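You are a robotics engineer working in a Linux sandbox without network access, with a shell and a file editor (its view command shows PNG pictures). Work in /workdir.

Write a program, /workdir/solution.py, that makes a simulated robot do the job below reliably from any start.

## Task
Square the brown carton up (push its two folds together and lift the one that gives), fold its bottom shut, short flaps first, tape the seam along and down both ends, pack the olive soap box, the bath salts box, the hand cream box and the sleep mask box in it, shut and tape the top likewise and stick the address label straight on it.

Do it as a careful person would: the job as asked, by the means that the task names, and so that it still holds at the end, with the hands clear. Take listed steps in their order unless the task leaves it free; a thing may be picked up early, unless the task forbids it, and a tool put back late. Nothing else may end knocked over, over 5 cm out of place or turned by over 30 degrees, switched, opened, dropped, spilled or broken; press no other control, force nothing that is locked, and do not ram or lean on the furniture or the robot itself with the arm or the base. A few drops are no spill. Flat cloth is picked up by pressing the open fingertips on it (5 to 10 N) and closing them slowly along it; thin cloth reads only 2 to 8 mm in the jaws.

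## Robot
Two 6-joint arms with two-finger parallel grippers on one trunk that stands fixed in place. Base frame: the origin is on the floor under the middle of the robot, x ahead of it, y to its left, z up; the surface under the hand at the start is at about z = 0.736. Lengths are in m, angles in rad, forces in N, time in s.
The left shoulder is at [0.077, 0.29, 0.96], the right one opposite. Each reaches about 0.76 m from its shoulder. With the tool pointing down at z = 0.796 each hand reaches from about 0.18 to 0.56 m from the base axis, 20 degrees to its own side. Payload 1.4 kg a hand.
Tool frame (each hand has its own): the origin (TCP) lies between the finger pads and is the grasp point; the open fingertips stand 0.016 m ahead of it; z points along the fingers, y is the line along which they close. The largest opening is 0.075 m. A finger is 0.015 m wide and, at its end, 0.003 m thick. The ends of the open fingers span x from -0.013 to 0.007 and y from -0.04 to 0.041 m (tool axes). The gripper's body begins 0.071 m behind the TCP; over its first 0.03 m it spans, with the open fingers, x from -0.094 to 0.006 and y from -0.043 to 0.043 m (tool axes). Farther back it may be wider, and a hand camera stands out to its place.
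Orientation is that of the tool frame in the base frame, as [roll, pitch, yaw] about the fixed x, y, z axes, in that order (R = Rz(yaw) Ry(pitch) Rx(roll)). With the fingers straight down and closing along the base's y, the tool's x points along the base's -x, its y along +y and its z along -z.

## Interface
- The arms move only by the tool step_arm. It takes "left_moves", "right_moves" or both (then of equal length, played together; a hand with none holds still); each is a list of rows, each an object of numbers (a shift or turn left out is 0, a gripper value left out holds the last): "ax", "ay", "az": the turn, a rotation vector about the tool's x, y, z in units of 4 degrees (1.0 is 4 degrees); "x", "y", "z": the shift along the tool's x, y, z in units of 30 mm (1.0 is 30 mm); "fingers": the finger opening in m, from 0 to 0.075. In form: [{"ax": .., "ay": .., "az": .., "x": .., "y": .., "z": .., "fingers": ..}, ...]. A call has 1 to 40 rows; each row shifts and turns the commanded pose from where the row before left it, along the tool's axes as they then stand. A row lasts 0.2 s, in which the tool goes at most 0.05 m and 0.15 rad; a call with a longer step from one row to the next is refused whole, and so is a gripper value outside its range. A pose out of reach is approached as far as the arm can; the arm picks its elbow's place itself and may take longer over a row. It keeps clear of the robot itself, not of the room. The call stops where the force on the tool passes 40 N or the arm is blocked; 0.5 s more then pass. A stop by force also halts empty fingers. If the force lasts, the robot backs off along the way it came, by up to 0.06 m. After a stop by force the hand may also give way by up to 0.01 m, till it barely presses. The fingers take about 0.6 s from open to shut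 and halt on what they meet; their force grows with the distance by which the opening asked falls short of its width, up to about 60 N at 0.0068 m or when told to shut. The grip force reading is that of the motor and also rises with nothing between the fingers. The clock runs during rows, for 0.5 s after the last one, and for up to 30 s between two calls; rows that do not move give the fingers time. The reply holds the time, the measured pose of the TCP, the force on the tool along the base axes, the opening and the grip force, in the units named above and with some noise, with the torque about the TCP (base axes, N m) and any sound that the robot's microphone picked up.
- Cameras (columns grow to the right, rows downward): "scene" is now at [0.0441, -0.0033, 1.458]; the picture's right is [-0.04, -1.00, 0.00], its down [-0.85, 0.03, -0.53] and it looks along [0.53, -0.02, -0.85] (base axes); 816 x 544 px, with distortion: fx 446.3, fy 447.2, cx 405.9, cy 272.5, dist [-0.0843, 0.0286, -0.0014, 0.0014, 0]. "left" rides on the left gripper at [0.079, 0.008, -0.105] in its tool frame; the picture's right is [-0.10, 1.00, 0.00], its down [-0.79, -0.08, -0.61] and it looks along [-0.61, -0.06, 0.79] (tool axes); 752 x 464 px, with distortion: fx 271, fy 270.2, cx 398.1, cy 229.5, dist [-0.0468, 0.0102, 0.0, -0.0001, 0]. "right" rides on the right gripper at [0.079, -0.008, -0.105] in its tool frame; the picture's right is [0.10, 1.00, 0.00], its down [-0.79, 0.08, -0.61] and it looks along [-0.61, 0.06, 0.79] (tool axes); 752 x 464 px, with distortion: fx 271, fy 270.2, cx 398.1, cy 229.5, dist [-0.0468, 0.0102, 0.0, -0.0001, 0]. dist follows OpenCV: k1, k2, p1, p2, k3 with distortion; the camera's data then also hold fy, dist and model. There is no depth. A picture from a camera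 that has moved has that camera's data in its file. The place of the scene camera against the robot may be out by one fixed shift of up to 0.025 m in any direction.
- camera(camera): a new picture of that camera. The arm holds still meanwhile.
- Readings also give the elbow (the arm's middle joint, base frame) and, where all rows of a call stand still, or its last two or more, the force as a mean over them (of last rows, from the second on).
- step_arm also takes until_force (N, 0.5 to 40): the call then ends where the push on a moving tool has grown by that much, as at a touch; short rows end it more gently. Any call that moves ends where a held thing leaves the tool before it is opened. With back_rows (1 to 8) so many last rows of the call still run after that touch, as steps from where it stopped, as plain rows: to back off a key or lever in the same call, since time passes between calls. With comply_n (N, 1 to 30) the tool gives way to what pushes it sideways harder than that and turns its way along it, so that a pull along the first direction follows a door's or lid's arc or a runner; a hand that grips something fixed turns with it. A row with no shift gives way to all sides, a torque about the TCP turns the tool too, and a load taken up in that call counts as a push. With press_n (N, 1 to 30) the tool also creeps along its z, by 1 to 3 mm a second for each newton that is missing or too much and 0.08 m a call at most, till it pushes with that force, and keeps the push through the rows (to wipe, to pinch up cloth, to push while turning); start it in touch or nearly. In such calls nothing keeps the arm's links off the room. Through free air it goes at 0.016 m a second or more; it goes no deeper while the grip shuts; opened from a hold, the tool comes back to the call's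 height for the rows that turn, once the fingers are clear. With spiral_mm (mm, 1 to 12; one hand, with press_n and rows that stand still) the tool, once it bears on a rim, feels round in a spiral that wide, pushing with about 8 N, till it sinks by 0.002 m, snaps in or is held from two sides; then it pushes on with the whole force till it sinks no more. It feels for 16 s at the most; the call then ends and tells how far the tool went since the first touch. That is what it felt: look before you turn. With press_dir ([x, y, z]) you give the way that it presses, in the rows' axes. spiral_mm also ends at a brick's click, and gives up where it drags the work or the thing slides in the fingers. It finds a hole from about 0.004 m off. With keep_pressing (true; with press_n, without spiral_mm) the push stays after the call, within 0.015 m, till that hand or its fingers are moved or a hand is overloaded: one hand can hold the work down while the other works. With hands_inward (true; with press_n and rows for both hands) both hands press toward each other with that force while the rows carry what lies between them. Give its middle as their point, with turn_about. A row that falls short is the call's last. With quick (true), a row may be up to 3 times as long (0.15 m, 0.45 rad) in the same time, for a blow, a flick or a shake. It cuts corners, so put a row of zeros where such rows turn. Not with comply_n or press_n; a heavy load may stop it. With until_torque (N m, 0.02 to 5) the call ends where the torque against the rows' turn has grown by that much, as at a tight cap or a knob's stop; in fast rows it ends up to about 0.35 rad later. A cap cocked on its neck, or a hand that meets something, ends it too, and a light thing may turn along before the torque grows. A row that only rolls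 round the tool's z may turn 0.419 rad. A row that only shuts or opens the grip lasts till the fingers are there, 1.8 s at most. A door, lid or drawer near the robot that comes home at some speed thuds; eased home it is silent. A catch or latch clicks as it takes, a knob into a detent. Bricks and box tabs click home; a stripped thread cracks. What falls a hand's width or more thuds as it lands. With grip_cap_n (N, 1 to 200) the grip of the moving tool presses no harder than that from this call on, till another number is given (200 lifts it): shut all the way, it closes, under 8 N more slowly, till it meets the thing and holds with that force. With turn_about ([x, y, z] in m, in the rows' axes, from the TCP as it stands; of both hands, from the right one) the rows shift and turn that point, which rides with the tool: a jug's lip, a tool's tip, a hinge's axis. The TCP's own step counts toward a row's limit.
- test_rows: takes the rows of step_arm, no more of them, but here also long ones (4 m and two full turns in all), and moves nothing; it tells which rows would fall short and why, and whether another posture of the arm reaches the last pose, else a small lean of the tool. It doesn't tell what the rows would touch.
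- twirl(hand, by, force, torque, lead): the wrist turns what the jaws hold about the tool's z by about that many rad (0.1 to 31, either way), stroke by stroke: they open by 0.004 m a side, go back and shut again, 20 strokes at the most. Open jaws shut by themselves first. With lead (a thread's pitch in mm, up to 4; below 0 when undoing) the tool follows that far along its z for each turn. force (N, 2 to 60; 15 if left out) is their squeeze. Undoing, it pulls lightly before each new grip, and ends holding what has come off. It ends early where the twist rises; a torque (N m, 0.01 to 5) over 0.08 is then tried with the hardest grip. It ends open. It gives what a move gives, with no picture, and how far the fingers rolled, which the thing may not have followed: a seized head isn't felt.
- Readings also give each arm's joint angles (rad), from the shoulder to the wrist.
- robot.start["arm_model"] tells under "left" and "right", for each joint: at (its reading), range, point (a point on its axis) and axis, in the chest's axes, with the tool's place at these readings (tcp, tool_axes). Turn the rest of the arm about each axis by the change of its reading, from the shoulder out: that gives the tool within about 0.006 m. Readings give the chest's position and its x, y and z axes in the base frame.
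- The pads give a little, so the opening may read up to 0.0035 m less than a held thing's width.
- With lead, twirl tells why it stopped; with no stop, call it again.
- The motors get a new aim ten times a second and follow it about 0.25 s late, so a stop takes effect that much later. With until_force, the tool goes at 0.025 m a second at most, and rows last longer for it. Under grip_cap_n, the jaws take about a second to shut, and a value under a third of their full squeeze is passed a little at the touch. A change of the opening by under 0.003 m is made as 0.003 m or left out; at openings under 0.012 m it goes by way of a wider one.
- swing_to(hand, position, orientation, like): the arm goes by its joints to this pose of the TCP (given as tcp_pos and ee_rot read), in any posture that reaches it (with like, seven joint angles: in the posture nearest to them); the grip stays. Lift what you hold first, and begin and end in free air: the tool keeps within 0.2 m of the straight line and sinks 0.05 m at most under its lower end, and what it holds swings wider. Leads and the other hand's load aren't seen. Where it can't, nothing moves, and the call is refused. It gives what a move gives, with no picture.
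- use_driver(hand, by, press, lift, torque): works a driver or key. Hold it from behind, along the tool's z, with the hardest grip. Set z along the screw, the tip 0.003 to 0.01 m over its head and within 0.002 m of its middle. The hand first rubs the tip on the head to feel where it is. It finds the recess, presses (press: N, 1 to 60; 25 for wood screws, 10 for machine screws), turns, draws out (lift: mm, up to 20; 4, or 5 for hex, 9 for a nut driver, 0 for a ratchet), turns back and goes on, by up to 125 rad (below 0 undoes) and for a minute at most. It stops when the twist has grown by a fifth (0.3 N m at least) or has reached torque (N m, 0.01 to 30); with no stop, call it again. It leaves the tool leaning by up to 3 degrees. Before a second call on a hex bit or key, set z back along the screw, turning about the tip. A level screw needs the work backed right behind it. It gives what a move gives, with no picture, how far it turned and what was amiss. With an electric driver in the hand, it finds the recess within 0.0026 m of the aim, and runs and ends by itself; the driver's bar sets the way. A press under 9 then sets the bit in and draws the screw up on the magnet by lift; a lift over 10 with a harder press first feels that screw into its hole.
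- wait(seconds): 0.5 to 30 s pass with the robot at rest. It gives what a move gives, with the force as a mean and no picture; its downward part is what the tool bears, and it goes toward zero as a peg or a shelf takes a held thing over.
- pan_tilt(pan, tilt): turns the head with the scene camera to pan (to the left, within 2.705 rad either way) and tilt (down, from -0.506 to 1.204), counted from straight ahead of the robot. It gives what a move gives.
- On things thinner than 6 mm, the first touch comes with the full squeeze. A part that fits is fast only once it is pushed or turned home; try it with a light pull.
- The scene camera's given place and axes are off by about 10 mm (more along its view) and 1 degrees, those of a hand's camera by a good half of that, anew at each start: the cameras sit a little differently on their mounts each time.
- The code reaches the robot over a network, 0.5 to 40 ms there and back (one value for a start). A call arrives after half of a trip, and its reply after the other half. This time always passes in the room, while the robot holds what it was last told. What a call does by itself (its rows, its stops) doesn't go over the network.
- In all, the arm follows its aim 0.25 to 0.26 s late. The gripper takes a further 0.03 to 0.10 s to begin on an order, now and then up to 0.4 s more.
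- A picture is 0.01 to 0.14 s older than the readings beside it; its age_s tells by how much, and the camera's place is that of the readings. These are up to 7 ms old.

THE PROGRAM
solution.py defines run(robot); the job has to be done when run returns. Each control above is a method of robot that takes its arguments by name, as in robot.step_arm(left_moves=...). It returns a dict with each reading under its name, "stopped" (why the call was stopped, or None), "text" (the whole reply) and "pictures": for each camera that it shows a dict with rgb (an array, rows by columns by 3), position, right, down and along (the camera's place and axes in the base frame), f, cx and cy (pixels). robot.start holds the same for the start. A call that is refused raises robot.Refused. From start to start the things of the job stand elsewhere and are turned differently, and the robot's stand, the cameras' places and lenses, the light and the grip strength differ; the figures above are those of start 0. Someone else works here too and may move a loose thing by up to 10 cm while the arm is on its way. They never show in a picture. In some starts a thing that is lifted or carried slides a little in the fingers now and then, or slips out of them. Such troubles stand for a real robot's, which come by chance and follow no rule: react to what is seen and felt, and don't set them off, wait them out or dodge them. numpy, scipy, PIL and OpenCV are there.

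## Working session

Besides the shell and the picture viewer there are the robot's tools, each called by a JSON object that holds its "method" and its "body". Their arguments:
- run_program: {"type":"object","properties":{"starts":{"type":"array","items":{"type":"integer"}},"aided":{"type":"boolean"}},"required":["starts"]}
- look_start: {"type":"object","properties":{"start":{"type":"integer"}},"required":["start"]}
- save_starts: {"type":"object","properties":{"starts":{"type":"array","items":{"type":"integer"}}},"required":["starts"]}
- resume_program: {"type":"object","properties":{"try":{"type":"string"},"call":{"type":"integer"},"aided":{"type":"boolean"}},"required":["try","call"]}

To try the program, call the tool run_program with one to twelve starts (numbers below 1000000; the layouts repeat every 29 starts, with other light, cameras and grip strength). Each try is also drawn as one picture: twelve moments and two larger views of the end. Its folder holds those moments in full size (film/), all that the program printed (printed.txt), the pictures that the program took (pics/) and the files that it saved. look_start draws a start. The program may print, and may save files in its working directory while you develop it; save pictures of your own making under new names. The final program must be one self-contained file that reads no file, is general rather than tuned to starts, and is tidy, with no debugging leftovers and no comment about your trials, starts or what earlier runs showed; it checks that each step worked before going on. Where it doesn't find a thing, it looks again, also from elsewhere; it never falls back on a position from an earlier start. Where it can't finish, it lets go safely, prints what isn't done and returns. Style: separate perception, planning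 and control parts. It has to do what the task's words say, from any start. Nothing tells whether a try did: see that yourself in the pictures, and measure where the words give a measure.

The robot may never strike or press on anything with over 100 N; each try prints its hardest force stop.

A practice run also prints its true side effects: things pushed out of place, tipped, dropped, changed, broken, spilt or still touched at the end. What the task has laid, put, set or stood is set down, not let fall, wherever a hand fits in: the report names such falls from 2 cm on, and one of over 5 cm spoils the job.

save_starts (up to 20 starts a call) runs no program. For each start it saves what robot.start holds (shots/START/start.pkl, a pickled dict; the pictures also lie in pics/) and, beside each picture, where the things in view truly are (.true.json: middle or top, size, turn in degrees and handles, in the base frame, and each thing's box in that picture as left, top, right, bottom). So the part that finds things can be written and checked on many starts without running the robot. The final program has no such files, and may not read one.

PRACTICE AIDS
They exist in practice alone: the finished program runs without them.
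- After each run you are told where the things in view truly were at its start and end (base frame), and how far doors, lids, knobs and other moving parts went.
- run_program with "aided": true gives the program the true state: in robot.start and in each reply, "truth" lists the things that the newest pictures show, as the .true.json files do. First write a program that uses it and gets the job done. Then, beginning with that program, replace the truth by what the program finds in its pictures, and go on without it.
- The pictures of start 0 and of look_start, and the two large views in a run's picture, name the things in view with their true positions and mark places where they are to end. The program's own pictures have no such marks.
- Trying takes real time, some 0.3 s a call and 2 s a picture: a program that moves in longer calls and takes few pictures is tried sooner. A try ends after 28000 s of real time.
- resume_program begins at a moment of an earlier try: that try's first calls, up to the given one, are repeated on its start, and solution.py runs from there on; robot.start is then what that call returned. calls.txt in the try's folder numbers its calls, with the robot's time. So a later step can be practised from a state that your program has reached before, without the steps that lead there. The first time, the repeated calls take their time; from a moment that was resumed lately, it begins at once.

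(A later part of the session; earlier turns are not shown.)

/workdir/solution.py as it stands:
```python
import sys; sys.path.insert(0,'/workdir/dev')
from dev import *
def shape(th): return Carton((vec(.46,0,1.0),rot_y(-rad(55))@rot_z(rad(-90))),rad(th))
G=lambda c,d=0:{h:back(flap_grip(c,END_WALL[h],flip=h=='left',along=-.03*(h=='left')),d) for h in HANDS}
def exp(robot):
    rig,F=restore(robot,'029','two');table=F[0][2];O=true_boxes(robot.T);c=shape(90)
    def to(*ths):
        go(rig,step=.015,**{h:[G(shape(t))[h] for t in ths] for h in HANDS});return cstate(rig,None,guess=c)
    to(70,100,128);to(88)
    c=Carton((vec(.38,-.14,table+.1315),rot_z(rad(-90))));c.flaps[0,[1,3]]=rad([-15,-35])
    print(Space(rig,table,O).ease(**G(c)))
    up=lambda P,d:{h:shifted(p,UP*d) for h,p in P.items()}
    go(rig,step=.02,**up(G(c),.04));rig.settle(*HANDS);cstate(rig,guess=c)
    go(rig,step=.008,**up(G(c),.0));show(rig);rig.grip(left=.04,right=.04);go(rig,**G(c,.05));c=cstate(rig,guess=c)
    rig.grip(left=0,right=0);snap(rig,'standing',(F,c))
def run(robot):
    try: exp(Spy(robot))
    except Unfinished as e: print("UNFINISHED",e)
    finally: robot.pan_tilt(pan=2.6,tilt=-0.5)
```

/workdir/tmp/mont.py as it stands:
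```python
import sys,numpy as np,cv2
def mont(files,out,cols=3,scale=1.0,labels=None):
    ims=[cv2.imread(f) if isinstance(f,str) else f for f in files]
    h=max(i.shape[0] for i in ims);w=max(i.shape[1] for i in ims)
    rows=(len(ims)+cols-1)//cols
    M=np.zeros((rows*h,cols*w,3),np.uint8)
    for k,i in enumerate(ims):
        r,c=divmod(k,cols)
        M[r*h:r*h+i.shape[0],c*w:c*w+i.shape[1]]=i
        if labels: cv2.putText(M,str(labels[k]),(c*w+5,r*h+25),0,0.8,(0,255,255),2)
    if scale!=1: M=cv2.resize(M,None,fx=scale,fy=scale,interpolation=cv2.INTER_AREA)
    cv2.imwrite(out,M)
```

```bash
cd /workdir && cat src/00_base.py src/05_things.py
```

```text
"""Make up a flat carton, pack four boxes in it, tape it and label it, with two arms.

The parts, in order: geometry and the robot's model, control, perception, planning, the job.
Poses are (position, rotation matrix) in the base frame; lengths are in m and angles in rad.
"""
import itertools

import cv2
import numpy as np
from scipy.optimize import least_squares
from scipy.spatial.distance import cdist
from scipy.spatial.transform import Rotation

# ======================================================================================
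# Geometry
# ======================================================================================

rad, deg, norm = np.radians, np.degrees, np.linalg.norm
X, Y, UP = np.eye(3)


def vec(*values):
    return np.array(values, float)


def unit(v):
    return np.asarray(v, float) / norm(v)


def level(v):
    """The horizontal direction of a vector."""
    return unit([v[0], v[1], 0.0])


def cross(a, b):
    return vec(a[1] * b[2] - a[2] * b[1], a[2] * b[0] - a[0] * b[2], a[0] * b[1] - a[1] * b[0])


def heading(v):
    return np.arctan2(v[1], v[0])


def wrap(angle, period=2 * np.pi):
    return (angle + period / 2) % period - period / 2


def rot_x(a):
    c, s = np.cos(a), np.sin(a)
    return np.array([[1, 0, 0], [0, c, -s], [0, s, c]])


def rot_y(a):
    c, s = np.cos(a), np.sin(a)
    return np.array([[c, 0, s], [0, 1, 0], [-s, 0, c]])


def rot_z(a):
    c, s = np.cos(a), np.sin(a)
    return np.array([[c, -s, 0], [s, c, 0], [0, 0, 1]])


def turn(v):
    """The rotation matrix of a rotation vector."""
    return cv2.Rodrigues(np.asarray(v, float))[0]


def turn_of(R):
    """The rotation vector of a rotation matrix."""
    return Rotation.from_matrix(R).as_rotvec()


def compose(a, b):
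    return a[0] + a[1] @ b[0], a[1] @ b[1]


def invert(a):
    return -a[1].T @ a[0], a[1].T


def place(pose, points):
    """Points given in a pose's frame, in the outer frame."""
    return pose[0] + np.asarray(points, float) @ pose[1].T


def local(pose, points):
    """Points given in the outer frame, in a pose's frame."""
    return (np.asarray(points, float) - pose[0]) @ pose[1]


def shifted(pose, by):
    return (pose[0] + by,) + pose[1:]


def swung(pose, pivot, rotation):
    """The pose turned about a point by a rotation vector."""
    Q = turn(rotation)
    return pivot + Q @ (pose[0] - pivot), Q @ pose[1]


def pushing(pose, force):
    """A pose in which the tool also pushes with a force."""
    return pose[0], pose[1], np.asarray(force, float)


def push_of(pose):
    return pose[2] if len(pose) > 2 else np.zeros(3)


def blend(a, b, t):
    return a[0] + (b[0] - a[0]) * t, a[1] @ turn(turn_of(a[1].T @ b[1]) * t), push_of(a) + (push_of(b) - push_of(a)) * t


def apart(a, b):
    """Distance and angle between two poses."""
    return norm(a[0] - b[0]), np.arccos(np.clip((np.sum(a[1] * b[1]) - 1) / 2, -1, 1))


# ======================================================================================
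# The robot's model
# ======================================================================================

HANDS = ("left", "right")
SIDE = {"left": 1, "right": -1}
OTHER = {"left": "right", "right": "left"}
DOWN = np.diag([-1.0, 1.0, -1.0])
OPEN = 0.075
TIP = vec(0.0, 0.0, 0.016)                    # end of the fingers, tool frame
JOINT_MIN = vec(-2.58, -1.535, 0.035, -1.535, 0.035, -2.059)
JOINT_MAX = vec(2.58, 2.059, 3.054, 1.535, 3.106, 2.059)
UPPER_ARM, FOREARM, WRIST_LINK = 0.264, vec(0.245, 0.0, 0.06), 0.074
WRIST_TO_TCP = vec(0.044, 0.0, 0.1663)
STIFFNESS = vec(80.0, 80.0, 80.0, 10.0, 10.0, 10.0)   # of the motors, N m per rad
FLEX = vec(1.2, 1.2, 1.2, 9.0, 8.0, 8.0) * 1e-3   # sag that the motors miss, rad per N m of the arm's weight
GIVE = 0.5 * FLEX                                 # the same for loads on the tool


# Balls (x, y, z, radius) that cover one finger, from its inner face outward, and the rest of the hand.
FINGER_BALLS = np.array([(0.001, 0.001, 0.012, 0.004), (-0.004, 0.003, 0.002, 0.005)]
                        + [(x, 0.006, -0.012, 0.0065) for x in (-0.002, -0.018)]
                        + [(x, 0.01, -0.03, 0.0105) for x in (-0.006, -0.023, -0.04)]
                        + [(x, 0.018, -0.057, 0.0165) for x in (-0.011, -0.042, -0.073)])
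HAND_BALLS = np.array([(x, y, -0.086, 0.017) for x in (-0.079, -0.056, -0.032, -0.009) for y in (-0.029, 0.0, 0.029)]
                      + [(x, 0.0, -0.123, 0.01) for x in (0.0, 0.02, 0.04, 0.06)] + [(0.089, 0.0, -0.121, 0.02)]
                      + [(-0.044, 0.0, z, 0.031) for z in (-0.115, -0.14, -0.166)])


def hand_balls(width):
    finger = FINGER_BALLS + (0.0, width / 2, 0.0, 0.0)
    return np.vstack([finger, finger * (1, -1, 1, 1), HAND_BALLS])


class Arm:
    """The links of one arm, with its shoulder shifted from the nominal place."""

    def __init__(self, hand, shift=(0.0, 0.0, 0.0)):
        self.side = SIDE[hand]
        self.shoulder = vec(0.06, 0.3 * self.side, 0.96) + shift

    def chain(self, q):
        """Tool pose, and a point and the axis of each joint."""
        s = self.side
        R1 = rot_z(-s * q[0])
        p2 = self.shoulder + 0.02 * R1[:, 0]
        p3 = p2 + R1 @ vec(np.sin(q[1]), 0, np.cos(q[1])) * UPPER_ARM
        p4 = p3 + R1 @ rot_y(q[1] + q[2] - np.pi / 2) @ FOREARM
        R4 = R1 @ rot_y(q[1] + q[2] + q[3] - np.pi)
        p5 = p4 - WRIST_LINK * R4[:, 2]
        R5 = R4 @ rot_x(s * (q[4] - np.pi / 2))
        R = R5 @ rot_z(s * q[5]) @ DOWN
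        points = np.array([self.shoulder, p2, p3, p4, p5, p5])
        axes = np.array([-s * UP, R1[:, 1], R1[:, 1], R1[:, 1], s * R4[:, 0], s * R5[:, 2]])
        return (p5 + R @ WRIST_TO_TCP, R), points, axes

    def forward(self, q):
        return self.chain(q)[0]

    def inverse(self, pose):
        """Joint angles for a tool pose, and by how far the arm is too short (it is stretched then)."""
        s = self.side
        w = pose[0] - pose[1] @ WRIST_TO_TCP - self.shoulder
        yaw = heading(w)
        R = rot_z(-yaw) @ pose[1]
        pitch = np.arctan2(R[0, 2], R[2, 2])
        r = np.hypot(w[0], w[1]) - 0.02 - WRIST_LINK * np.sin(pitch)
        z = w[2] - WRIST_LINK * np.cos(pitch)
        fore, d = norm(FOREARM), max(np.hypot(r, z), 1e-6)
        c = (d * d + UPPER_ARM ** 2 - fore ** 2) / (2 * d * UPPER_ARM)
        q2 = np.arctan2(r, z) - np.arccos(min(max(c, -1), 1))
        q3 = np.arctan2(r - UPPER_ARM * np.sin(q2), z - UPPER_ARM * np.cos(q2)) + np.arctan2(FOREARM[2], FOREARM[0]) - q2
        M = rot_y(pitch - np.pi).T @ R @ DOWN
        q = vec(-s * yaw, q2, q3 % (2 * np.pi), wrap(pitch - q2 - q3),
                np.pi / 2 + s * np.arctan2(-M[1, 2], M[2, 2]), s * np.arctan2(-M[0, 1], M[0, 0]))
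        return q, d - UPPER_ARM - fore

    def joints(self, pose):
        return self.inverse(pose)[0]

    def jacobian(self, q, at):
        """How a point of the tool moves with each joint, 3 by 6."""
        pose, points, axes = self.chain(q)
        return np.cross(axes, place(pose, at) - points).T

    def balls(self, q, width):
        """Centres and radii of balls that cover the fingers, the hand and the arm, in that order."""
        pose, points, axes = self.chain(q)
        p2, p3, p4, p5 = points[1:5]
        hand, wrist = hand_balls(width), self.side * axes[4]
        fore = rot_z(-self.side * q[0]) @ vec(np.sin(q[1] + q[2]), 0, np.cos(q[1] + q[2]))
        centres = [place(pose, hand[:, :3]), p5 + 0.05 * wrist, p5 + 0.025 * wrist, (p4 + p5) / 2 + 0.03 * wrist,
                   p4 - np.outer((0.0, 0.04, 0.08, 0.12, 0.16, 0.2), fore), p3 + np.outer((0.0, 0.2, 0.4, 0.6, 0.8), p2 - p3)]
        return np.vstack(centres), np.r_[hand[:, 3], [0.033] * 3, [0.038] * 6, [0.042] * 5]

    def gravity_torques(self, q):
        (_, R), points, axes = self.chain(q)
        p2, p3, p4, p5 = points[1:5]
        centres = np.array([p2, (p2 + p3) / 2, (p3 + p4) / 2, 0.3 * p4 + 0.7 * p5, p5 + 0.03 * R[:, 2], p5 + 0.085 * R[:, 2]])
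        weights = 9.81 * vec(0.0, 1.24, 0.85, 0.46, 0.35, 0.51)
        arms = np.cumsum((weights[:, None] * centres)[::-1], 0)[::-1] - np.cumsum(weights[::-1])[::-1, None] * points
        return arms[:, 0] * axes[:, 1] - arms[:, 1] * axes[:, 0]


NOMINAL = {hand: Arm(hand) for hand in HANDS}


class TrueArm(Arm):
    """An arm as it really is: its joints are off from their readings and give under its weight."""

    def __init__(self, hand, shift=(0.0, 0.0, 0.0), offset=(0.0,) * 6):
        super().__init__(hand, shift)
        self.offset = np.array(offset)

    def from_reading(self, q):
        return q + self.offset + FLEX * self.gravity_torques(q)

    def to_reading(self, q):
        return q - self.offset - FLEX * self.gravity_torques(q)

    def margin(self, q, short):
        return min((q - self.offset - JOINT_MIN).min(), (JOINT_MAX - q + self.offset).min(), -12.0 * (short + 0.002))

    def slack(self, pose):
        """How far inside the arm's reach a pose is, in rad of the tightest joint; below 0 is outside."""
        return self.margin(*self.inverse(pose))


def tool(yaw=0.0, pitch=0.0, roll=0.0):
    """Tool rotation from degrees: pitch 0 points down and 90 level, toward the heading yaw."""
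    return rot_z(rad(yaw)) @ rot_y(-rad(pitch)) @ DOWN @ rot_z(rad(roll))


def pointing(z, y):
    """The tool rotation with the fingers along z that closes as nearly along y as it can."""
    z = unit(z)
    x = unit(cross(y, z))
    return np.column_stack([x, cross(z, x), z])


def holding(point, R, at=TIP):
    """The tool pose with rotation R that brings its own point `at` to a point."""
    return np.asarray(point, float) - R @ at, R


class Unfinished(Exception):
    """A step cannot be done; the text says which."""


# ======================================================================================
# The things' models
# ======================================================================================

LONG, SHORT, BOARD = 0.22, 0.16, 0.004        # the carton's inner length and width, its board
FLAP = 0.081
LONG_HINGE, SHORT_HINGE = 0.0505, 0.0465      # from the middle of the walls to the flaps' creases
INSET = 0.003                                 # of a flap's side from its wall's corner
NEAR, RIGHT, FAR, LEFT = range(4)             # the walls of the standing carton
END_WALL = {"left": LEFT, "right": RIGHT}
UPPER, LOWER = range(2)
SQUARE = np.pi / 2


class Carton:
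    """Four hinged walls round the z axis, the long ones along x, with a flap at either end of each.

    `angle` is that of the near left corner. A flap is at 0 in line with its wall and at SQUARE when shut."""

    def __init__(self, pose, angle=SQUARE, flaps=None):
        self.pose, self.angle = pose, angle
        self.flaps = np.zeros((2, 4)) if flaps is None else np.array(flaps, float)

    def wall(self, wall):
        """A wall's frame: in the middle of its board, x along it, y inward and z along the carton's axis."""
        slant = vec(np.cos(self.angle), np.sin(self.angle), 0.0)
        middle = (-SHORT * slant, LONG * X, SHORT * slant, -LONG * X)[wall] / 2
        R = rot_z(np.pi * (wall // 2) + self.angle * (wall % 2))
        return compose(self.pose, (middle - BOARD / 2 * R[:, 1], R))

    def flap(self, wall, end=UPPER, angle=None):
        """A flap's frame: in the middle of its crease, x along that, y inward and z to its free edge."""
        angle = self.flaps[end, wall] if angle is None else angle
        R = rot_y(np.pi * end)
        return compose(self.wall(wall), ((LONG_HINGE, SHORT_HINGE)[wall % 2] * R[:, 2], R @ rot_x(-angle)))

    def panels(self):
        """The walls, the upper flaps and the lower flaps, as boxes: pose and half sizes."""
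        halves = [vec((LONG, SHORT)[wall % 2] / 2, BOARD / 2, (LONG_HINGE, SHORT_HINGE)[wall % 2]) for wall in range(4)]
        return [(self.wall(wall), halves[wall]) for wall in range(4)] + [
            (compose(self.flap(wall, end), (FLAP / 2 * UP, np.eye(3))), vec(halves[wall][0] - INSET, BOARD / 2, FLAP / 2))
            for end in (UPPER, LOWER) for wall in range(4)]
```

```bash
cd /workdir && cat src/10_control.py src/50_plan.py
```

```text
# ======================================================================================
# Control: moving the arms and taking pictures
# ======================================================================================

class View:
    """A picture with its camera."""

    def __init__(self, name, picture, q, give, widths):
        self.name, self.q, self.give, self.widths, self.rgb = name, q, give, widths, picture["rgb"]
        self.told = (np.array(picture["position"], float),
                     Rotation.from_matrix(np.column_stack([picture[k] for k in ("right", "down", "along")])).as_matrix())
        self.pose, self.hands, self.joints = self.told, {}, {}
        self.focal = vec(picture["f"], picture.get("fy", picture["f"]))
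        self.centre = vec(picture["cx"], picture["cy"])
        self.dist = np.array(picture.get("dist", np.zeros(5)), float)

    def _distortion(self, x, y):
        k1, k2, p1, p2, k3 = self.dist
        r = np.minimum(x * x + y * y, 4.0)
        return 1 + r * (k1 + r * (k2 + r * k3)), 2 * p1 * x * y + p2 * (r + 2 * x * x), p1 * (r + 2 * y * y) + 2 * p2 * x * y

    def project(self, points, pose=None):
        P = local(pose or self.pose, points)
        depth = np.maximum(P[..., 2], 1e-3)
        x, y = P[..., 0] / depth, P[..., 1] / depth
        gain, dx, dy = self._distortion(x, y)
        return np.stack([x * gain + dx, y * gain + dy], -1) * self.focal + self.centre

    def rays(self, pixels):
        xd, yd = np.moveaxis((np.asarray(pixels, float) - self.centre) / self.focal, -1, 0)
        x, y = xd, yd
        for _ in range(10):
            gain, dx, dy = self._distortion(x, y)
            x, y = (xd - dx) / gain, (yd - dy) / gain
        return np.stack([x, y, np.ones_like(x)], -1) @ self.pose[1].T

    def at_height(self, pixels, z):
        rays = self.rays(pixels)
        return self.pose[0] + rays * (z - self.pose[0][2]) / rays[..., 2:]


class Rig:
    """The robot, moved in true poses: makes up for the readings' errors, friction, loads and pushes."""

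    ROW_SHIFT, ROW_TURN = 0.044, 0.135

    def __init__(self, robot):
        self.robot, self.reading = robot, robot.start
        self.arm = {hand: TrueArm(hand) for hand in HANDS}
        self.mount = {name: np.zeros(6) for name in HANDS + ("scene",)}
        self.home = {hand: self.read_joints(hand) for hand in HANDS}
        self.sent = {hand: self.read_pose(hand) for hand in HANDS}
        self.aim = {hand: self.pose(hand) for hand in HANDS}
        self.lead = {hand: np.zeros(6) for hand in HANDS}
        self.trim = {hand: np.zeros(6) for hand in HANDS}
        self.load = {hand: (0.0, TIP) for hand in HANDS}
        self.point = {hand: TIP for hand in HANDS}
        self.held = {hand: np.zeros((0, 4)) for hand in HANDS}

    def call(self, name, **arguments):
        reply = getattr(self.robot, name)(**arguments)
        if "left_tcp_pos" in reply:
            self.reading = reply
        return reply

    def read_pose(self, hand):
        return (np.array(self.reading[hand + "_tcp_pos"]),
                Rotation.from_euler("xyz", self.reading[hand + "_ee_rot"]).as_matrix())

    def read_joints(self, hand):
        coarse = np.array(self.reading[hand + "_joint angles"])[[0, 1, 3, 4, 5, 6]]
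        fine = NOMINAL[hand].joints(self.read_pose(hand))
        return fine if np.abs(fine - coarse).max() < 0.02 else coarse

    def torques(self, hand):
        """What loads the motors, from how far they are off their commands."""
        return STIFFNESS * np.clip(self.read_joints(hand) - NOMINAL[hand].joints(self.sent[hand]), -0.4, 0.4)

    def joints(self, hand):
        return self.arm[hand].from_reading(self.read_joints(hand)) + GIVE * self.torques(hand)

    def pose(self, hand):
        return self.arm[hand].forward(self.joints(hand))

    def width(self, hand):
        return self.reading[hand + "_grip_width"]

    def where(self, hand):
        """The place of the hand's working point."""
        return place(self.pose(hand), self.point[hand])

    def lag(self, hand):
        """Where the working point is, less where it was aimed."""
        return self.where(hand) - place(self.aim[hand], self.point[hand])

    def push(self, hand):
        """The force that the working point exerts, from the motors' loads."""
        arm, q, (weight, centre) = self.arm[hand], self.joints(hand), self.load[hand]
        torques = -self.torques(hand) - STIFFNESS * self.lead[hand] - arm.jacobian(q, centre).T @ (weight * UP)
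        trust = 1 / vec(0.4, 0.6, 0.5, 0.07, 0.07, 0.07)
        return np.linalg.lstsq(arm.jacobian(q, self.point[hand]).T * trust[:, None], torques * trust, rcond=None)[0]

    def look(self, name="scene"):
        picture = self.call("camera", camera=name)["pictures"][name]
        view = View(name, picture, {hand: self.read_joints(hand) for hand in HANDS},
                    {hand: GIVE * self.torques(hand) for hand in HANDS}, {hand: self.width(hand) for hand in HANDS})
        self.correct(view)
        return view

    def correct(self, view, hands=HANDS):
        """Give a view the true poses of its camera and of the hands."""
        for hand in hands:
            view.joints[hand] = self.arm[hand].from_reading(view.q[hand]) + view.give[hand]
            view.hands[hand] = self.arm[hand].forward(view.joints[hand])
        mount = self.mount[view.name]
        view.pose = compose(view.told, (mount[:3], turn(mount[3:])))
        if view.name != "scene":
            view.pose = compose(view.hands[view.name], compose(invert(NOMINAL[view.name].forward(view.q[view.name])), view.pose))

    def turn_head(self, pan, tilt):
        self.call("pan_tilt", pan=float(pan), tilt=float(tilt))

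    def wait(self, seconds):
        self.call("wait", seconds=float(seconds))

    def _commands(self, hand, poses):
        """What to command for these true poses, with the lead that overcomes each joint's friction."""
        arm, (weight, centre) = self.arm[hand], self.load[hand]
        before, lead, commands, leads = arm.joints(self.aim[hand]), self.lead[hand], [], []
        for pose in poses:
            q = arm.joints(pose)
            friction = vec(0.005, 0.006, 0.009, 0.009, 0.007, 0.006)
            friction[1] += 0.0011 * abs(arm.gravity_torques(q)[1])
            lead = np.clip(lead + 3.0 * (q - before), -friction, friction)
            torques = arm.jacobian(q, centre).T @ (weight * UP) + arm.jacobian(q, self.point[hand]).T @ push_of(pose)
            wanted = arm.to_reading(q) + lead + self.trim[hand] + torques * (1 / STIFFNESS + GIVE)
            wanted[2] = max(wanted[2], 0.3)
            commands.append(NOMINAL[hand].forward(np.clip(wanted, JOINT_MIN + 0.003, JOINT_MAX - 0.003)))
            leads.append(lead)
            before = q
        return commands, leads

    def anchor(self, hand):
        """Make the robot's commanded pose known again, where the hand now is."""
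        self.aim[hand], self.lead[hand], self.trim[hand] = self.pose(hand), np.zeros(6), np.zeros(6)
        command = self._commands(hand, [self.aim[hand]])[0][0]
        try:
            self.call("swing_to", hand=hand, position=command[0].tolist(), like=self.reading[hand + "_joint angles"],
                      orientation=Rotation.from_matrix(command[1]).as_euler("xyz").tolist())
            self.sent[hand] = command
        except self.robot.Refused:
            self.sent[hand] = self.read_pose(hand)

    def follow(self, paths, fingers=None, hold=0):
        """Play a pose per row for each hand named. False if the robot stopped on the way."""
        count = max(len(path) for path in paths.values()) + hold
        paths = {hand: list(path) + [path[-1]] * (count - len(path)) for hand, path in paths.items()}
        plans = {hand: self._commands(hand, path) for hand, path in paths.items()}
        steps = []
        for i in range(count):
            ends = {hand: (plan[0][i - 1] if i else self.sent[hand], plan[0][i]) for hand, plan in plans.items()}
            parts = int(max(np.max(np.divide(apart(*pair), (0.049, 0.147))) for pair in ends.values())) + 1
            steps += [(i, {hand: blend(*pair, (k + 1) / parts) for hand, pair in ends.items()}) for k in range(parts)]
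        for first in range(0, len(steps), 40):
            moves = {hand + "_moves": [] for hand in paths}
            for i, step in steps[first:first + 40]:
                for hand, command in step.items():
                    shift, R = compose(invert(self.sent[hand]), command)
                    row = dict(zip(("x", "y", "z", "ax", "ay", "az"), np.r_[shift / 0.03, deg(turn_of(R)) / 4].tolist()))
                    if fingers and hand in fingers:
                        row["fingers"] = float(np.clip(fingers[hand], 0.0, OPEN))
                    moves[hand + "_moves"].append(row)
                    self.sent[hand], self.aim[hand], self.lead[hand] = command, paths[hand][i], plans[hand][1][i]
            reply = self.call("step_arm", **moves)
            if reply["stopped"] or "out of reach" in reply["text"]:
                for hand in paths:
                    self.sent[hand] = self.read_pose(hand)
                    self.anchor(hand)
                return False
        return True

    def move(self, step=0.03, fingers=None, hold=0, **ways):
        """Move each hand named in straight lines through its poses, the hands in step with each other."""
        ways = {hand: way if isinstance(way, list) else [way] for hand, way in ways.items()}
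        legs = max(len(way) for way in ways.values())
        ways = {hand: [self.aim[hand]] + way + [way[-1]] * (legs - len(way)) for hand, way in ways.items()}
        limit = (min(step, self.ROW_SHIFT), min(5 * step, self.ROW_TURN))
        paths = {hand: [] for hand in ways}
        for i in range(legs):
            rows = 1 + int(max(max(*np.divide(apart(way[i], way[i + 1]), limit), norm(push_of(way[i]) - push_of(way[i + 1])) / 3)
                               for way in ways.values()))
            for hand, way in ways.items():
                paths[hand] += [blend(way[i], way[i + 1], (k + 1) / rows) for k in range(rows)]
        return self.follow(paths, fingers, hold)

    def sweep(self, step=0.04, fingers=None, **ways):
        """Move each hand named evenly in its joints through these joint angles: for long ways through free air."""
        limit = (min(step, self.ROW_SHIFT), min(5 * step, self.ROW_TURN))
        paths = {}
        for hand, way in ways.items():
            arm, path = self.arm[hand], [self.aim[hand]]
            for a, b in zip([arm.joints(self.aim[hand])] + way, way):
                dense = [arm.forward(a + (b - a) * t) for t in np.linspace(0, 1, 2 + int(np.abs(b - a).max() / 0.015))]
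                for pose, following in zip(dense[1:], dense[2:]):
                    if np.max(np.divide(apart(path[-1], following), limit)) > 1:
                        path.append(pose)
                path += [dense[-1]] * 2
            paths[hand] = path[1:-1]
        return self.follow(paths, fingers)

    def grip(self, rows=4, **openings):
        return self.follow({hand: [self.aim[hand]] * rows for hand in openings}, openings)

    def settle(self, *hands, rounds=2, within=0.0015):
        """In free air: trim the commands until the hands are where they are aimed."""
        for _ in range(rounds):
            off = [hand for hand in hands if norm(self.lag(hand)) > within or apart(self.pose(hand), self.aim[hand])[1] > 0.012]
            if not off:
                return
            for hand in off:
                error = self.arm[hand].joints(self.aim[hand]) - self.joints(hand)
                self.trim[hand] = np.clip(self.trim[hand] + error, -0.25, 0.25)
            self.follow({hand: [self.aim[hand]] for hand in off})


# ======================================================================================
# Planning: what is in the way, and ways round it
# ======================================================================================

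TRUNK = [((vec(*middle), np.eye(3)), vec(*half)) for middle, half in (
    ((-0.1, 0.0, 0.6), (0.245, 0.53, 0.295)), ((-0.03, 0.0, 1.2), (0.09, 0.07, 0.3)), ((0.0, 0.0, 1.45), (0.13, 0.12, 0.12)))]


def box_gaps(boxes, centres):
    """The distance of each point from each box, below 0 inside; boxes by points."""
    middles, axes, halves = boxes
    beyond = np.abs((centres[None] - middles[:, None]) @ axes) - halves[:, None]
    return norm(np.maximum(beyond, 0), axis=2) + np.minimum(beyond.max(2), 0)


def stacked(boxes):
    return tuple(np.array(part) for part in zip(*[(pose[0], pose[1], half) for pose, half in boxes]))


class Space:
    """The room that the arms have: between the table, the robot itself and the things, given as boxes."""

    def __init__(self, rig, table, boxes, touch=(), **widths):
        """The fingertips and what they hold may meet the boxes in `touch`, and then the table too."""
        self.arm, self.table, self.held = rig.arm, table, dict(rig.held)
        self.widths = {hand: widths.get(hand, rig.width(hand)) for hand in HANDS}
        self.boxes, self.touch = stacked(TRUNK + list(boxes) + list(touch)), len(touch)
        self.resting = {hand: self.balls(hand, rig.joints(hand)) for hand in HANDS}

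    def balls(self, hand, q):
        centres, radii = self.arm[hand].balls(q, self.widths[hand])
        held = self.held[hand]
        return np.vstack([place(self.arm[hand].forward(q), held[:, :3]), centres]) if len(held) else centres, np.r_[held[:, 3], radii]

    def gap(self, hand, balls, others=None):
        """The least distance of an arm's balls to anything, the other arm's balls included."""
        (centres, radii), held, shoulder = balls, len(self.held[hand]), self.arm[hand].shoulder
        gaps = np.vstack([box_gaps(self.boxes, centres), centres[:, 2] - self.table]) - radii
        if self.touch:
            gaps[-1 - self.touch:, np.r_[:held + 4, held + len(FINGER_BALLS) + np.arange(4)]] = 1.0
        foot = np.vstack([centres[-5:], shoulder, shoulder - 0.05 * UP])
        least = min(gaps.min(), (cdist(centres[:-14], foot).min(1) - radii[:-14]).min() - 0.058)
        return least if others is None else min(least, (cdist(centres, others[0]) - others[1] - radii[:, None]).min() - 0.02)

    def ease(self, alone=False, **ways):
        """How far the worst of these poses is from a collision or an arm's limits, in m; below 0 it fails.

        The poses of two hands go in pairs. A hand that is not named stays where it is, or with `alone` gives way."""
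        joints = {hand: [self.arm[hand].inverse(pose) for pose in (way if isinstance(way, list) else [way])] for hand, way in ways.items()}
        least = 0.1 * min(self.arm[hand].margin(*solution) for hand in ways for solution in joints[hand])
        for solutions in zip(*joints.values()) if least > -0.03 else ():
            balls = {hand: self.balls(hand, q) for hand, (q, _) in zip(ways, solutions)}
            for hand in ways:
                others = balls.get(OTHER[hand], None if alone or len(ways) > 1 else self.resting[OTHER[hand]])
                gap = self.gap(hand, balls.pop(hand), others)
                least = min(least, gap if gap > 0 else 0.03 * np.tanh(gap / 0.03))
        return least

    def route(self, hand, start, goal, margin=0.02):
        """Joint angles to pass on the way from start to goal, found by growing two random trees; None if there is none."""
        def gap(q):
            return self.gap(hand, self.balls(hand, q), self.resting[OTHER[hand]])

        ends = [(q, min(margin, gap(q)) - 0.002) for q in (start, goal)]

        def reach(a, b):
            """How far it is free from a toward b, as a fraction."""
            count = 1 + int(np.abs((b - a) * (1, 1, 1, 0.6, 0.5, 0.4)).max() / 0.035)
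            for k in range(1, count + 1):
                q = a + (b - a) * k / count
                if gap(q) < min(margin, *(least + 0.03 * norm(q - end) for end, least in ends)):
                    return (k - 1) / count
            return 1.0

        if reach(start, goal) == 1:
            return [goal]
        rng, trees = np.random.default_rng(0), [[[start]], [[goal]]]
        low, high = JOINT_MIN + self.arm[hand].offset + 0.03, JOINT_MAX + self.arm[hand].offset - 0.03
        low[2] = 0.45
        for attempt in range(600):
            target = np.clip(rng.normal(start + (goal - start) * rng.random(), 0.25 + attempt / 300), low, high)
            for tree in trees[::1 - 2 * (attempt % 2)]:
                branch = min(tree, key=lambda branch: norm(branch[-1] - target))
                part = reach(branch[-1], target)
                if part == 0:
                    break
                target = branch[-1] + (target - branch[-1]) * part
                tree.append(branch + [target])
            if part == 1:
                stops = trees[0][-1] + trees[1][-1][-2::-1]
                stops = [a + (b - a) * t for a, b in zip(stops, stops[1:]) for t in (0, 1 / 3, 2 / 3)] + [goal]
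                way = [0]
                while way[-1] < len(stops) - 1:
                    way.append(next((k for k in range(len(stops) - 1, way[-1] + 1, -1)
                                     if reach(stops[way[-1]], stops[k]) == 1), way[-1] + 1))
                return [stops[k] for k in way[1:]]
        return None


def search(ease, start, spread, enough=0.012, rounds=40, tries=3):
    """Numbers near `start` for which ease(numbers) is as large as can be, up to `enough`; and that ease.

    An evolution strategy that learns its spread, begun anew and wider if it ends short."""
    start, spread = np.array(start, float), np.array(spread, float)
    count, rng = len(start), np.random.default_rng(0)
    weights = unit(np.log(count + 4.5) - np.log(np.arange(1, count + 5))) ** 2

    def rated(z):
        value = ease(start + z * spread)
        return min(value, enough) - 0.001 * z @ z / count, value, z

    best = rated(np.zeros(count))
    for attempt in range(tries):
        middle, covariance = rng.normal(0, attempt / 2, count), np.eye(count) * (1 + attempt)
        for done in range(rounds):
            if best[1] >= enough and (done > 5 or not best[2].any()):
                break
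            brood = sorted(map(rated, rng.multivariate_normal(middle, covariance, 2 * len(weights))), key=lambda r: -r[0])
            best = max(best, brood[0], key=lambda r: r[0])
            steps = np.array([z for _, _, z in brood[:len(weights)]]) - middle
            middle, covariance = middle + weights @ steps, 0.8 * covariance + 0.2 * (steps.T * weights) @ steps
        if best[1] > enough / 3:
            break
    return start + best[2] * spread, best[1]
```

```bash
cd /workdir && cat dev/dev.py; cat dev/mk.sh; cat dev/dry.py
```

```text
"dev helpers: all of src plus logging, truth, snapshots"
import sys,pickle,os,glob,types
sys.path.insert(0,'/workdir/dev');sys.path.insert(0,'/workdir/tmp')
_m=types.ModuleType('sol');sys.modules['sol']=_m
for _f in sorted(glob.glob('/workdir/src/*.py')): exec(compile(open(_f).read(),_f,'exec'),_m.__dict__)
from sol import *
import sol
from mont import mont
np.set_printoptions(precision=4,suppress=True,linewidth=190)
class Spy:
    def __init__(s,robot): s.robot=robot;s.start=robot.start;s.Refused=robot.Refused;s.n=0;s.T={};s.now={};s.note(robot.start)
    def note(s,r):
        s.now={t['name']:t for t in r.get('truth') or []};s.T.update(s.now)
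    def __getattr__(s,name):
        def f(**kw):
            s.n+=1;r=getattr(s.robot,name)(**kw);s.note(r)
            ex=[l for l in r['text'].split('\n') if not l.startswith(('t:','left_','right_','chest','head','taken')) and 'joints allow' not in l]
            if ex: print('  #%d'%s.n,' | '.join(ex)[:300])
            return r
        return f
_look=Rig.look
def look(s,name='scene'):
    v=_look(s,name);v.truth=dict(s.robot.now);v.n=s.robot.n;v.aim=dict(s.aim)
    d=dict(v.__dict__);pickle.dump(d,open('view_%04d.pkl'%s.robot.n,'wb'));return v
Rig.look=look
def show(rig,*hands,tag=''):
    print('#%d %s'%(rig.robot.n,tag),' | '.join('%s %s lag%s a%s P%s w%.1f'%(h[0],np.round(rig.where(h),3),np.round(rig.lag(h)*1000).astype(int),np.round(deg(turn_of(rig.pose(h)[1]@rig.aim[h][1].T))).astype(int),np.round(rig.push(h)).astype(int),rig.width(h)*1000) for h in hands or HANDS))
def state(rig,cam='scene',extra=()):
    T=rig.look(cam).truth if cam else rig.robot.now
    c=T.get('brown carton',{})
    print('   #%d CARTON'%rig.robot.n,c.get('centre'),c.get('yaw'),c.get('tilt'),' '.join('%s=%g'%(''.join(w[0] for w in k.split()[2:]),v['now']) for k,v in sorted(T.items()) if 'now' in v and abs(v['now'])>.5),*[(k,T[k]['centre'],T[k]['yaw'],T[k]['tilt']) for k in extra if k in T])
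    return T
def snap(rig,name,obj=None):
    r=rig.robot;rig.robot=None;rd=rig.reading;rig.reading={k:v for k,v in rd.items() if k!='pictures'}
    pickle.dump((rig,obj,r.n,r.T),open('snap_%s.pkl'%name,'wb'));rig.robot=r;print('SNAP',name,'call',r.n)
def rundir(run): return glob.glob('/workdir/runs/%s*'%run)[0]
def restore(robot,run,name):
    rig,obj,n,T=pickle.load(open(rundir(run)+'/snap_%s.pkl'%name,'rb'));rig.robot=robot;robot.n=n;rig.__dict__.setdefault('held',{h:np.zeros((0,4)) for h in HANDS});rig.__dict__.setdefault('load',{h:(0.,TIP) for h in HANDS});rig.__dict__.setdefault('point',{h:TIP for h in HANDS});robot.T={**T,**robot.T};return rig,obj
def loadview(f):
    v=View.__new__(View);v.__dict__.update(pickle.load(open(f,'rb')));return v
def views(run): return [loadview(f) for f in sorted(glob.glob(rundir(run)+'/view_*.pkl'))]
def view(run,n): return loadview(rundir(run)+'/view_%04d.pkl'%n)
def bgr(v,g=.75): return (255*(v.rgb[:,:,::-1]/255.)**g).astype(np.uint8).copy()
def out(im): cv2.imwrite('/workdir/tmp/m0.png',im)
def true_flat(T):
    c=T['brown carton inside'];R=rot_z(rad(c['yaw']));p=np.array(c['top'])+R@[.08,.0443,0];p[2]=c['top'][2]-.084;return p,R
def calib_poses(hand,C,n=8):
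    rng=np.random.default_rng(1);Q=[];s=SIDE[hand]
    cp0=vec(.079,.008*s,-.105);z=vec(-.61,-.06*s,.79);dn=vec(-.79,0,-.61)
    while len(Q)<120:
        p=vec(rng.uniform(.27,.55),rng.uniform(-.6,.3),rng.uniform(.93,1.06));R=tool(rng.uniform(-130,130),rng.uniform(-10,60),rng.uniform(-70,70))
        cp=p+R@cp0;v=R.T@(C-cp)
        if cp[2]<.92 or cp[0]<.22 or v@z<.1 or abs(v[1]/(v@z))>.4 or not -.5<(v@dn)/(v@z)<-.2 or not .27<norm(v)<.5 or TrueArm(hand).slack((p,R))<.12: continue
        Q.append(NOMINAL[hand].joints((p,R)))
    Q=np.array(Q);pick=[0]
    while len(pick)<n: pick.append(int(np.min([norm(Q-Q[k],axis=1) for k in pick],0).argmax()))
    return [Q[k] for k in pick]
PARK={'left':(vec(.22,.47,1.0),tool(25,10)),'right':(vec(.2,-.6,1.0),tool(-35,10))}
def do_calib(rig,carton):
    sw(rig,**PARK);rig.turn_head(-.15,1.0);V=[rig.look()];tips=[]
    for h in HANDS:
        Q=calib_poses(h,carton[0]);q0=rig.joints(h);W=[]
        while Q:
            q0=Q.pop(int(np.argmin([np.abs(q-q0).sum() for q in Q])));sw(rig,**{h:NOMINAL[h].forward(q0)});W.append(rig.look(h))
        sw(rig,**{h:PARK[h]});V+=W;t=find_fingertips(W);print('tips',t)
        if t is not None: tips.append((W[0],t))
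    for reaches in [(50,50,35,20,10,5,3,3),(10,5,3,3)]:
        S=[(v,sight_flat_carton(v,carton,reaches)) for v in V];S=[s for s in S if s[1]]
        carton,rms=calibrate(rig,carton,S,tips);print(len(S),'of',len(V),'rms',rms,carton[0],deg(heading(carton[1][:,0])))
        for v in V: rig.correct(v)
    for h in HANDS: rig.aim[h]=rig.pose(h);print(h,np.round(deg(rig.arm[h].offset),1),np.round((rig.arm[h].shoulder-NOMINAL[h].shoulder)*1000),np.round(rig.mount[h]*1000))
    return carton
def tpose(t):
    return vec(*t['centre']),rot_z(rad(t['yaw']))
def chk(rig,**kw):
    for h,P in kw.items():
        for p in (P if isinstance(P,list) else [P]):
            s=rig.arm[h].slack(p)
            if s<0: print('!! slack',h,round(s,2),np.round(p[0],3),np.round(deg(rig.arm[h].joints(p))))
def go(rig,step=.03,fingers=None,hold=0,**kw):
    chk(rig,**kw);return rig.move(step=step,fingers=fingers,hold=hold,**kw)
def sw(rig,**kw):
    chk(rig,**kw);return rig.sweep(**{h:[rig.arm[h].joints(p) for p in (P if isinstance(P,list) else [P])] for h,P in kw.items()})
def look_pose(rig,hand,target,eye,free=.3):
    "tool pose that puts the hand camera at eye and target in the free upper half of the picture; best slack over rolls"
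    s=SIDE[hand];cp=vec(.079,.008*s,-.105);z=unit(vec(-.61,-.06*s,.79)-free*vec(-.79,0,-.61));d=unit(np.subtract(target,eye))
    ax=cross(z,d);R0=turn(unit(ax)*np.arctan2(norm(ax),z@d))
    P=[(np.array(eye)-turn(d*a)@R0@cp,turn(d*a)@R0) for a in rad(np.arange(0,360,10))]
    return max(P,key=lambda p:min(rig.arm[hand].slack(p),.3)-.1*p[1][2,0])
ROLLER=vec(.141,-.05,0)
def gun_at(roller,travel,elev):
    a=rad(elev);U=-(np.cos(a)*travel+np.sin(a)*UP);V=-np.sin(a)*travel+np.cos(a)*UP;R=np.column_stack([U,V,cross(U,V)])
    return np.asarray(roller)-R@ROLLER,R
def gunerr(rig,TG):
    g=rig.robot.now.get('red tape gun')
    if g:
        G=compose(rig.pose('right'),invert(TG));c=local(G,g['centre']);h=local(G,g['handles'][0]);d=c-h
        print('   gun centre err mm',np.round(c*1000,1),'turn W,V',np.round(deg([np.arctan2(d[1],d[0])-np.arctan2(.018,.0934),np.arctan2(d[2],d[0])]),1))
_call=Rig.call
def call(s,name,**kw):
    r=_call(s,name,**kw)
    if name in('step_arm','wait','swing_to'):
        with open('log.pkl','ab') as f: pickle.dump(dict(n=s.robot.n,sent=dict(s.sent),q={h:s.read_joints(h) for h in HANDS},F={h:np.r_[s.reading[h+'_ft_force'],s.reading[h+'_moment']] for h in HANDS},stopped=r['stopped'] or 'out of reach' in r['text']),f)
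    return r
Rig.call=call
def logs(run):
    L=[]
    with open(rundir(run)+'/log.pkl','rb') as f:
        while True:
            try: L.append(pickle.load(f))
            except EOFError: return L

def regun(rig,TG):
    "gun-in-hand from truth (roll about U assumed 0)"
    g=rig.robot.now.get('red tape gun')
    if not g: return TG
    G=compose(rig.pose('right'),invert(TG));c=local(G,g['centre']);h=local(G,g['handles'][0]);d=c-h
    E=(c,rot_y(-np.arctan2(d[2],d[0])));TG=compose(invert(E),TG)
    rig.load['right']=(4.3,local(TG,(.026,0,-.01)));rig.point['right']=local(TG,ROLLER);return TG

WN=['front','right','back','left']
def true_carton(T,guess=None,quiet=True):
    "Carton (UPPER = named bottom) from the truth entries"
    ang=[rad(T['brown carton %s wall'%n]['now']) if n!='back' else np.pi-rad(T['brown carton back wall']['now']) for n in WN[1:] if 'brown carton %s wall'%n in T]
    c=Carton((np.zeros(3),np.eye(3)),ang[0] if ang else (guess.angle if guess else SQUARE),None if guess is None else guess.flaps);A=[];B=[]
    names=['brown carton']+['brown carton %s wall'%n for n in WN[1:]]+['brown carton %s %s flap'%(n,e) for e in('bottom','top') for n in WN]
    for i,n in enumerate(names[4:]):
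        if n in T: c.flaps[i//4,i%4]=rad(T[n]['now'])
    def fit():
        A=[];B=[]
        for i,(n,p) in enumerate(zip(names,c.panels())):
            if n in T:
                A.append(p[0][0]);B.append(T[n]['centre'])
                if i>=4: A.append(c.flap(i%4,i//4-1)[0]);B.append(T[n]['pivot'])
        A=np.array(A);B=np.array(B)
        if len(A)<3: return None,None
        R=Rotation.align_vectors(B-B.mean(0),A-A.mean(0))[0].as_matrix();P=(B.mean(0)-R@A.mean(0),R)
        return P,place(P,A)-B
    P,e=fit()
    if P is None: return guess
    if not ang:
        def f(x): c.angle=x[0];return fit()[1].ravel()
        f(least_squares(f,[c.angle]).x);P,e=fit()
    if not quiet: print('truth fit',np.round(e*1000,1).tolist())
    c.pose=P;return c
def cstate(rig,cam='scene',guess=None,tag=''):
    T=rig.look(cam).truth if cam else rig.robot.now
    c=true_carton(T,guess)
    if c is None: print('   no carton');return
    fl=[' '.join('%d'%round(T['brown carton %s %s flap'%(n,e)]['now']) if 'brown carton %s %s flap'%(n,e) in T else '?' for n in WN) for e in('bottom','top')]
    print('   #%d %s C%s yaw%.0f z%s th%.1f bot[%s] top[%s]'%(rig.robot.n,tag,np.round(c.pose[0],3),deg(heading(c.pose[1][:,0])),np.round(c.pose[1][:,2],2),deg(c.angle),*fl))
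    return c
def rowof(a,b):
    s,R=compose(invert(a),b);return dict(zip(("x","y","z","ax","ay","az"),np.r_[s/0.03,deg(turn_of(R))/4].tolist()))

def true_boxes(T,skip=()):
    return [(tpose(t),vec(*t['size'])/2) for n,t in T.items() if 'size' in t and 'centre' in t and not n.startswith('brown carton') and n not in skip]+[LEAFLET]
def travel(rig,hand,goal,boxes,table=.741,**kw):
    S=Space(rig,table,boxes);e=S.ease(**{hand:goal})
    if e<0: print('!! ease',hand,round(e,3),round(rig.arm[hand].slack(goal),2))
    way=S.route(hand,rig.arm[hand].joints(rig.aim[hand]),rig.arm[hand].joints(goal))
    if way is None: raise Unfinished('no route')
    return rig.sweep(**{hand:way},**kw)
def flap_grip(c,wall,end=UPPER,along=0.,depth=.025,tilt=0.,flip=0,angle=None):
    return compose(c.flap(wall,end,angle),(vec(along,0,FLAP-depth),rot_y(tilt)@rot_z(np.pi*flip)@DOWN))
def back(p,d): return shifted(p,-p[1][:,2]*d)

_follow=Rig.follow
def follow(s,*a,**k):
    if not _follow(s,*a,**k):
        if STRICT[0]: show(s);cstate(s);raise Unfinished('stopped')
        return False
    return True
STRICT=[1];Rig.follow=follow
LEAFLET=((vec(.75,-.3,.87),np.eye(3)),vec(.1,.2,.14))
def fake_rig():
    r=types.SimpleNamespace(start=pickle.load(open('/workdir/shots/14/start.pkl','rb')));return Rig(r)
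#!/bin/bash
{ echo "import sys; sys.path.insert(0,'/workdir/dev')"; echo "from dev import *"; cat; cat <<'X'
def run(robot):
    try: exp(Spy(robot))
    except Unfinished as e: print("UNFINISHED",e)
    finally: robot.pan_tilt(pan=2.6,tilt=-0.5)
X
} > /workdir/solution.py
"dry run of solution.py with an ideal robot: prints slack warnings only"
import sys;sys.path.insert(0,'/workdir/dev')
import dev
from dev import *
def follow(s,paths,fingers=None,hold=0):
    for h,p in paths.items():
        sl=min(s.arm[h].slack(x) for x in p)
        if sl<0: print('  path slack',h,round(sl,2))
        s.aim[h]=p[-1]
        if fingers and h in fingers: s.reading[h+'_grip_width']=fingers[h]
    return True
Rig.follow=follow;Rig.pose=lambda s,h:s.aim[h];Rig.settle=lambda s,*a,**k:None;Rig.look=lambda s,n='scene':types.SimpleNamespace(truth=s.robot.T);Rig.turn_head=lambda *a:None;Rig.wait=lambda *a:None
Rig.joints=lambda s,h:s.arm[h].joints(s.aim[h]);dev.cstate=lambda rig,cam=0,guess=None,tag='':guess
Rig.anchor=lambda *a:None;dev.gunerr=lambda *a:None;dev.regun=lambda r,t:t;dev.show=lambda *a,**k:None;dev.state=lambda rig,*a,**k:rig.robot.T;dev.snap=lambda *a,**k:None
ns={};exec(open('/workdir/solution.py').read(),ns);ns['exp'](types.SimpleNamespace(T={},now={},n=0))
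```

{"method": "resume_program", "body": {"try": "029_start14", "call": 141, "aided": true}}

```text
start 14: the program ran to its end; ended at 317 s after 12 calls; force stops 0; side effects: none; picture: runs/030_start14/film.png
truly, at the start (base frame, m): brown carton middle [0.415, -0.135, 0.743], turned -92.0 degrees; olive soap box middle [0.365, 0.076, 0.757], turned 79.0 degrees; brown carton inside top [0.371, -0.133, 0.824], turned -92.0 degrees; bath salts box middle [0.437, 0.221, 0.763], turned 77.0 degrees; hand cream box middle [0.474, 0.082, 0.757], turned 60.0 degrees; sleep mask box middle [0.337, 0.208, 0.755], turned 159.0 degrees; address label middle [0.608, 0.067, 0.816], turned -90.0 degrees; brown carton left bottom flap middle [0.329, -0.101, 0.749], turned to 0.0 degrees (shut 90.0, open 0.0); brown carton front bottom flap middle [0.324, -0.131, 0.743], turned to 0.0 degrees (shut 90.0, open 0.0); brown carton left wall middle [0.416, -0.104, 0.749], turned to 2.0 degrees (shut 90.0, open 0.0); brown carton back bottom flap middle [0.318, -0.291, 0.752], turned to 0.0 degrees (shut 90.0, open 0.0); brown carton back wall middle [0.409, -0.294, 0.752], turned to 178.0 degrees (shut 90.0, open 0.0); brown carton left top flap middle [0.504, -0.108, 0.749], turned to 0.0 degrees (shut 90.0, open 0.0); twine spool middle [0.407, 0.32, 0.786], turned -87.0 degrees; brown carton front top flap middle [0.507, -0.138, 0.743], turned to 0.0 degrees (shut 90.0, open 0.0); brown carton back top flap middle [0.5, -0.298, 0.752], turned to 0.0 degrees (shut 90.0, open 0.0)
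truly, at the end (base frame, m): brown carton middle [0.32, -0.125, 0.872], turned -79.0 degrees; olive soap box middle [0.365, 0.076, 0.757], turned 79.0 degrees; brown carton inside top [0.4, -0.109, 0.917], turned -79.0 degrees; hand cream box middle [0.474, 0.082, 0.757], turned 60.0 degrees; sleep mask box middle [0.337, 0.208, 0.755], turned 159.0 degrees; brown carton left bottom flap middle [0.381, -0.006, 0.959], turned to -12.2 degrees (shut 90.0, open 0.0); brown carton right bottom flap middle [0.423, -0.237, 0.96], turned to -5.1 degrees (shut 90.0, open 0.0); brown carton left wall middle [0.381, -0.014, 0.872], turned to 78.9 degrees (shut 90.0, open 0.0); brown carton right wall middle [0.423, -0.234, 0.872], turned to 78.9 degrees (shut 90.0, open 0.0); brown carton front bottom flap middle [0.32, -0.125, 0.964], turned to 0.1 degrees (shut 90.0, open 0.0); brown carton back bottom flap middle [0.484, -0.123, 0.964], turned to -0.0 degrees (shut 90.0, open 0.0); brown carton back wall middle [0.484, -0.124, 0.872], turned to 101.1 degrees (shut 90.0, open 0.0); brown carton left top flap middle [0.381, -0.014, 0.785], turned to -0.1 degrees (shut 90.0, open 0.0); brown carton right top flap middle [0.423, -0.234, 0.785], turned to 0.2 degrees (shut 90.0, open 0.0); brown carton back top flap middle [0.483, -0.124, 0.781], turned to 1.3 degrees (shut 90.0, open 0.0); brown carton front top flap middle [0.321, -0.125, 0.781], turned to 1.2 degrees (shut 90.0, open 0.0)
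truly, parts that move: brown carton left bottom flap turns from 90 (shut) to 0 (open) degrees: 0 at the start, -37.5 to 1.5 on the way, -12.2 at the end; brown carton front bottom flap turns from 90 (shut) to 0 (open) degrees: 0 at the start, 0 to 0.1 on the way, 0.1 at the end; brown carton left wall turns from 90 (shut) to 0 (open) degrees: 2 at the start, 2 to 129.1 on the way, 78.9 at the end; brown carton back bottom flap turns from 90 (shut) to 0 (open) degrees: 0 at the start, 0 to 0 on the way, -0 at the end; brown carton back wall turns from 90 (shut) to 0 (open) degrees: 178 at the start, 50.9 to 178 on the way, 101.1 at the end; brown carton left top flap turns from 90 (shut) to 0 (open) degrees: 0 at the start, -0.1 to 0 on the way, -0.1 at the end; brown carton front top flap turns from 90 (shut) to 0 (open) degrees: 0 at the start, 0 to 1.2 on the way, 1.2 at the end; brown carton back top flap turns from 90 (shut) to 0 (open) degrees: 0 at the start, 0 to 1.3 on the way, 1.3 at the end
   #142  C[ 0.467 -0.003  1.003] yaw-93 z[-0.83  0.04  0.56] th129.1 bot[0 0 0 1] top[? 0 ? 0]
   #143  C[ 0.467 -0.004  1.002] yaw-95 z[-0.82  0.04  0.57] th94.0 bot[0 0 0 2] top[? 0 ? 0]
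0.027547340447092495
   #147  C[ 0.383 -0.143  0.907] yaw-92 z[0.02 0.04 1.  ] th90.9 bot[0 -16 0 -30] top[? 0 ? 0]
#148  l [ 0.411 -0.008  0.959] lag[ 1 -3  8] a[-2  0  0] P[ 0 -1 -2] w3.7 | r [ 0.375 -0.269  0.962] lag[-5 -7  6] a[-1  0  0] P[ 1  3 -2] w2.6
   #151  C[ 0.402 -0.124  0.872] yaw-79 z[-0.  0.  1.] th78.9 bot[0 -5 0 -12] top[? 0 ? 0]
SNAP standing call 152
```

```bash
cd /workdir && cat dev/v.py && python3 dev/v.py 030 -c 2 --crop 100,20,650,420
```

```text
from dev import *
import argparse
ap=argparse.ArgumentParser();ap.add_argument('run',nargs='?');ap.add_argument('-s',default=':');ap.add_argument('-c',type=int,default=4);ap.add_argument('-z',type=float,default=1);ap.add_argument('--hz',type=float);ap.add_argument('--crop',default='250,60,750,440');ap.add_argument('--hcrop');ap.add_argument('-n');ap.add_argument('-k');ap.add_argument('--noflip',action='store_true')
a=ap.parse_args()
run=a.run or sorted(os.listdir('/workdir/runs'))[-1]
fs=sorted(glob.glob(rundir(run)+'/view_*.pkl'))
if a.k: fs=[f for f in fs if any((lambda r:int(r[0])<=int(f[-8:-4])<=int(r[-1]))(k.split('-')) for k in a.k.split(','))]
V=[loadview(f) for f in fs]
if a.n: V=[v for v in V if v.name in a.n.split(',')]
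V=eval('V[%s]'%a.s);ims=[]
for v in V:
    im=bgr(v);cr=a.crop if v.name=='scene' else a.hcrop;z=a.z if v.name=='scene' else (a.hz or a.z*(1 if a.hcrop else .665))
    if cr: x0,y0,x1,y1=map(int,cr.split(','));im=im[y0:y1,x0:x1]
    if v.name!='scene' and not a.noflip: im=im[::-1,::-1]
    ims.append(cv2.resize(im,None,fx=z,fy=z,interpolation=cv2.INTER_CUBIC if z>1 else cv2.INTER_AREA))
mont(ims,'/workdir/tmp/m0.png',min(a.c,len(ims)),1,[v.n for v in V])
```

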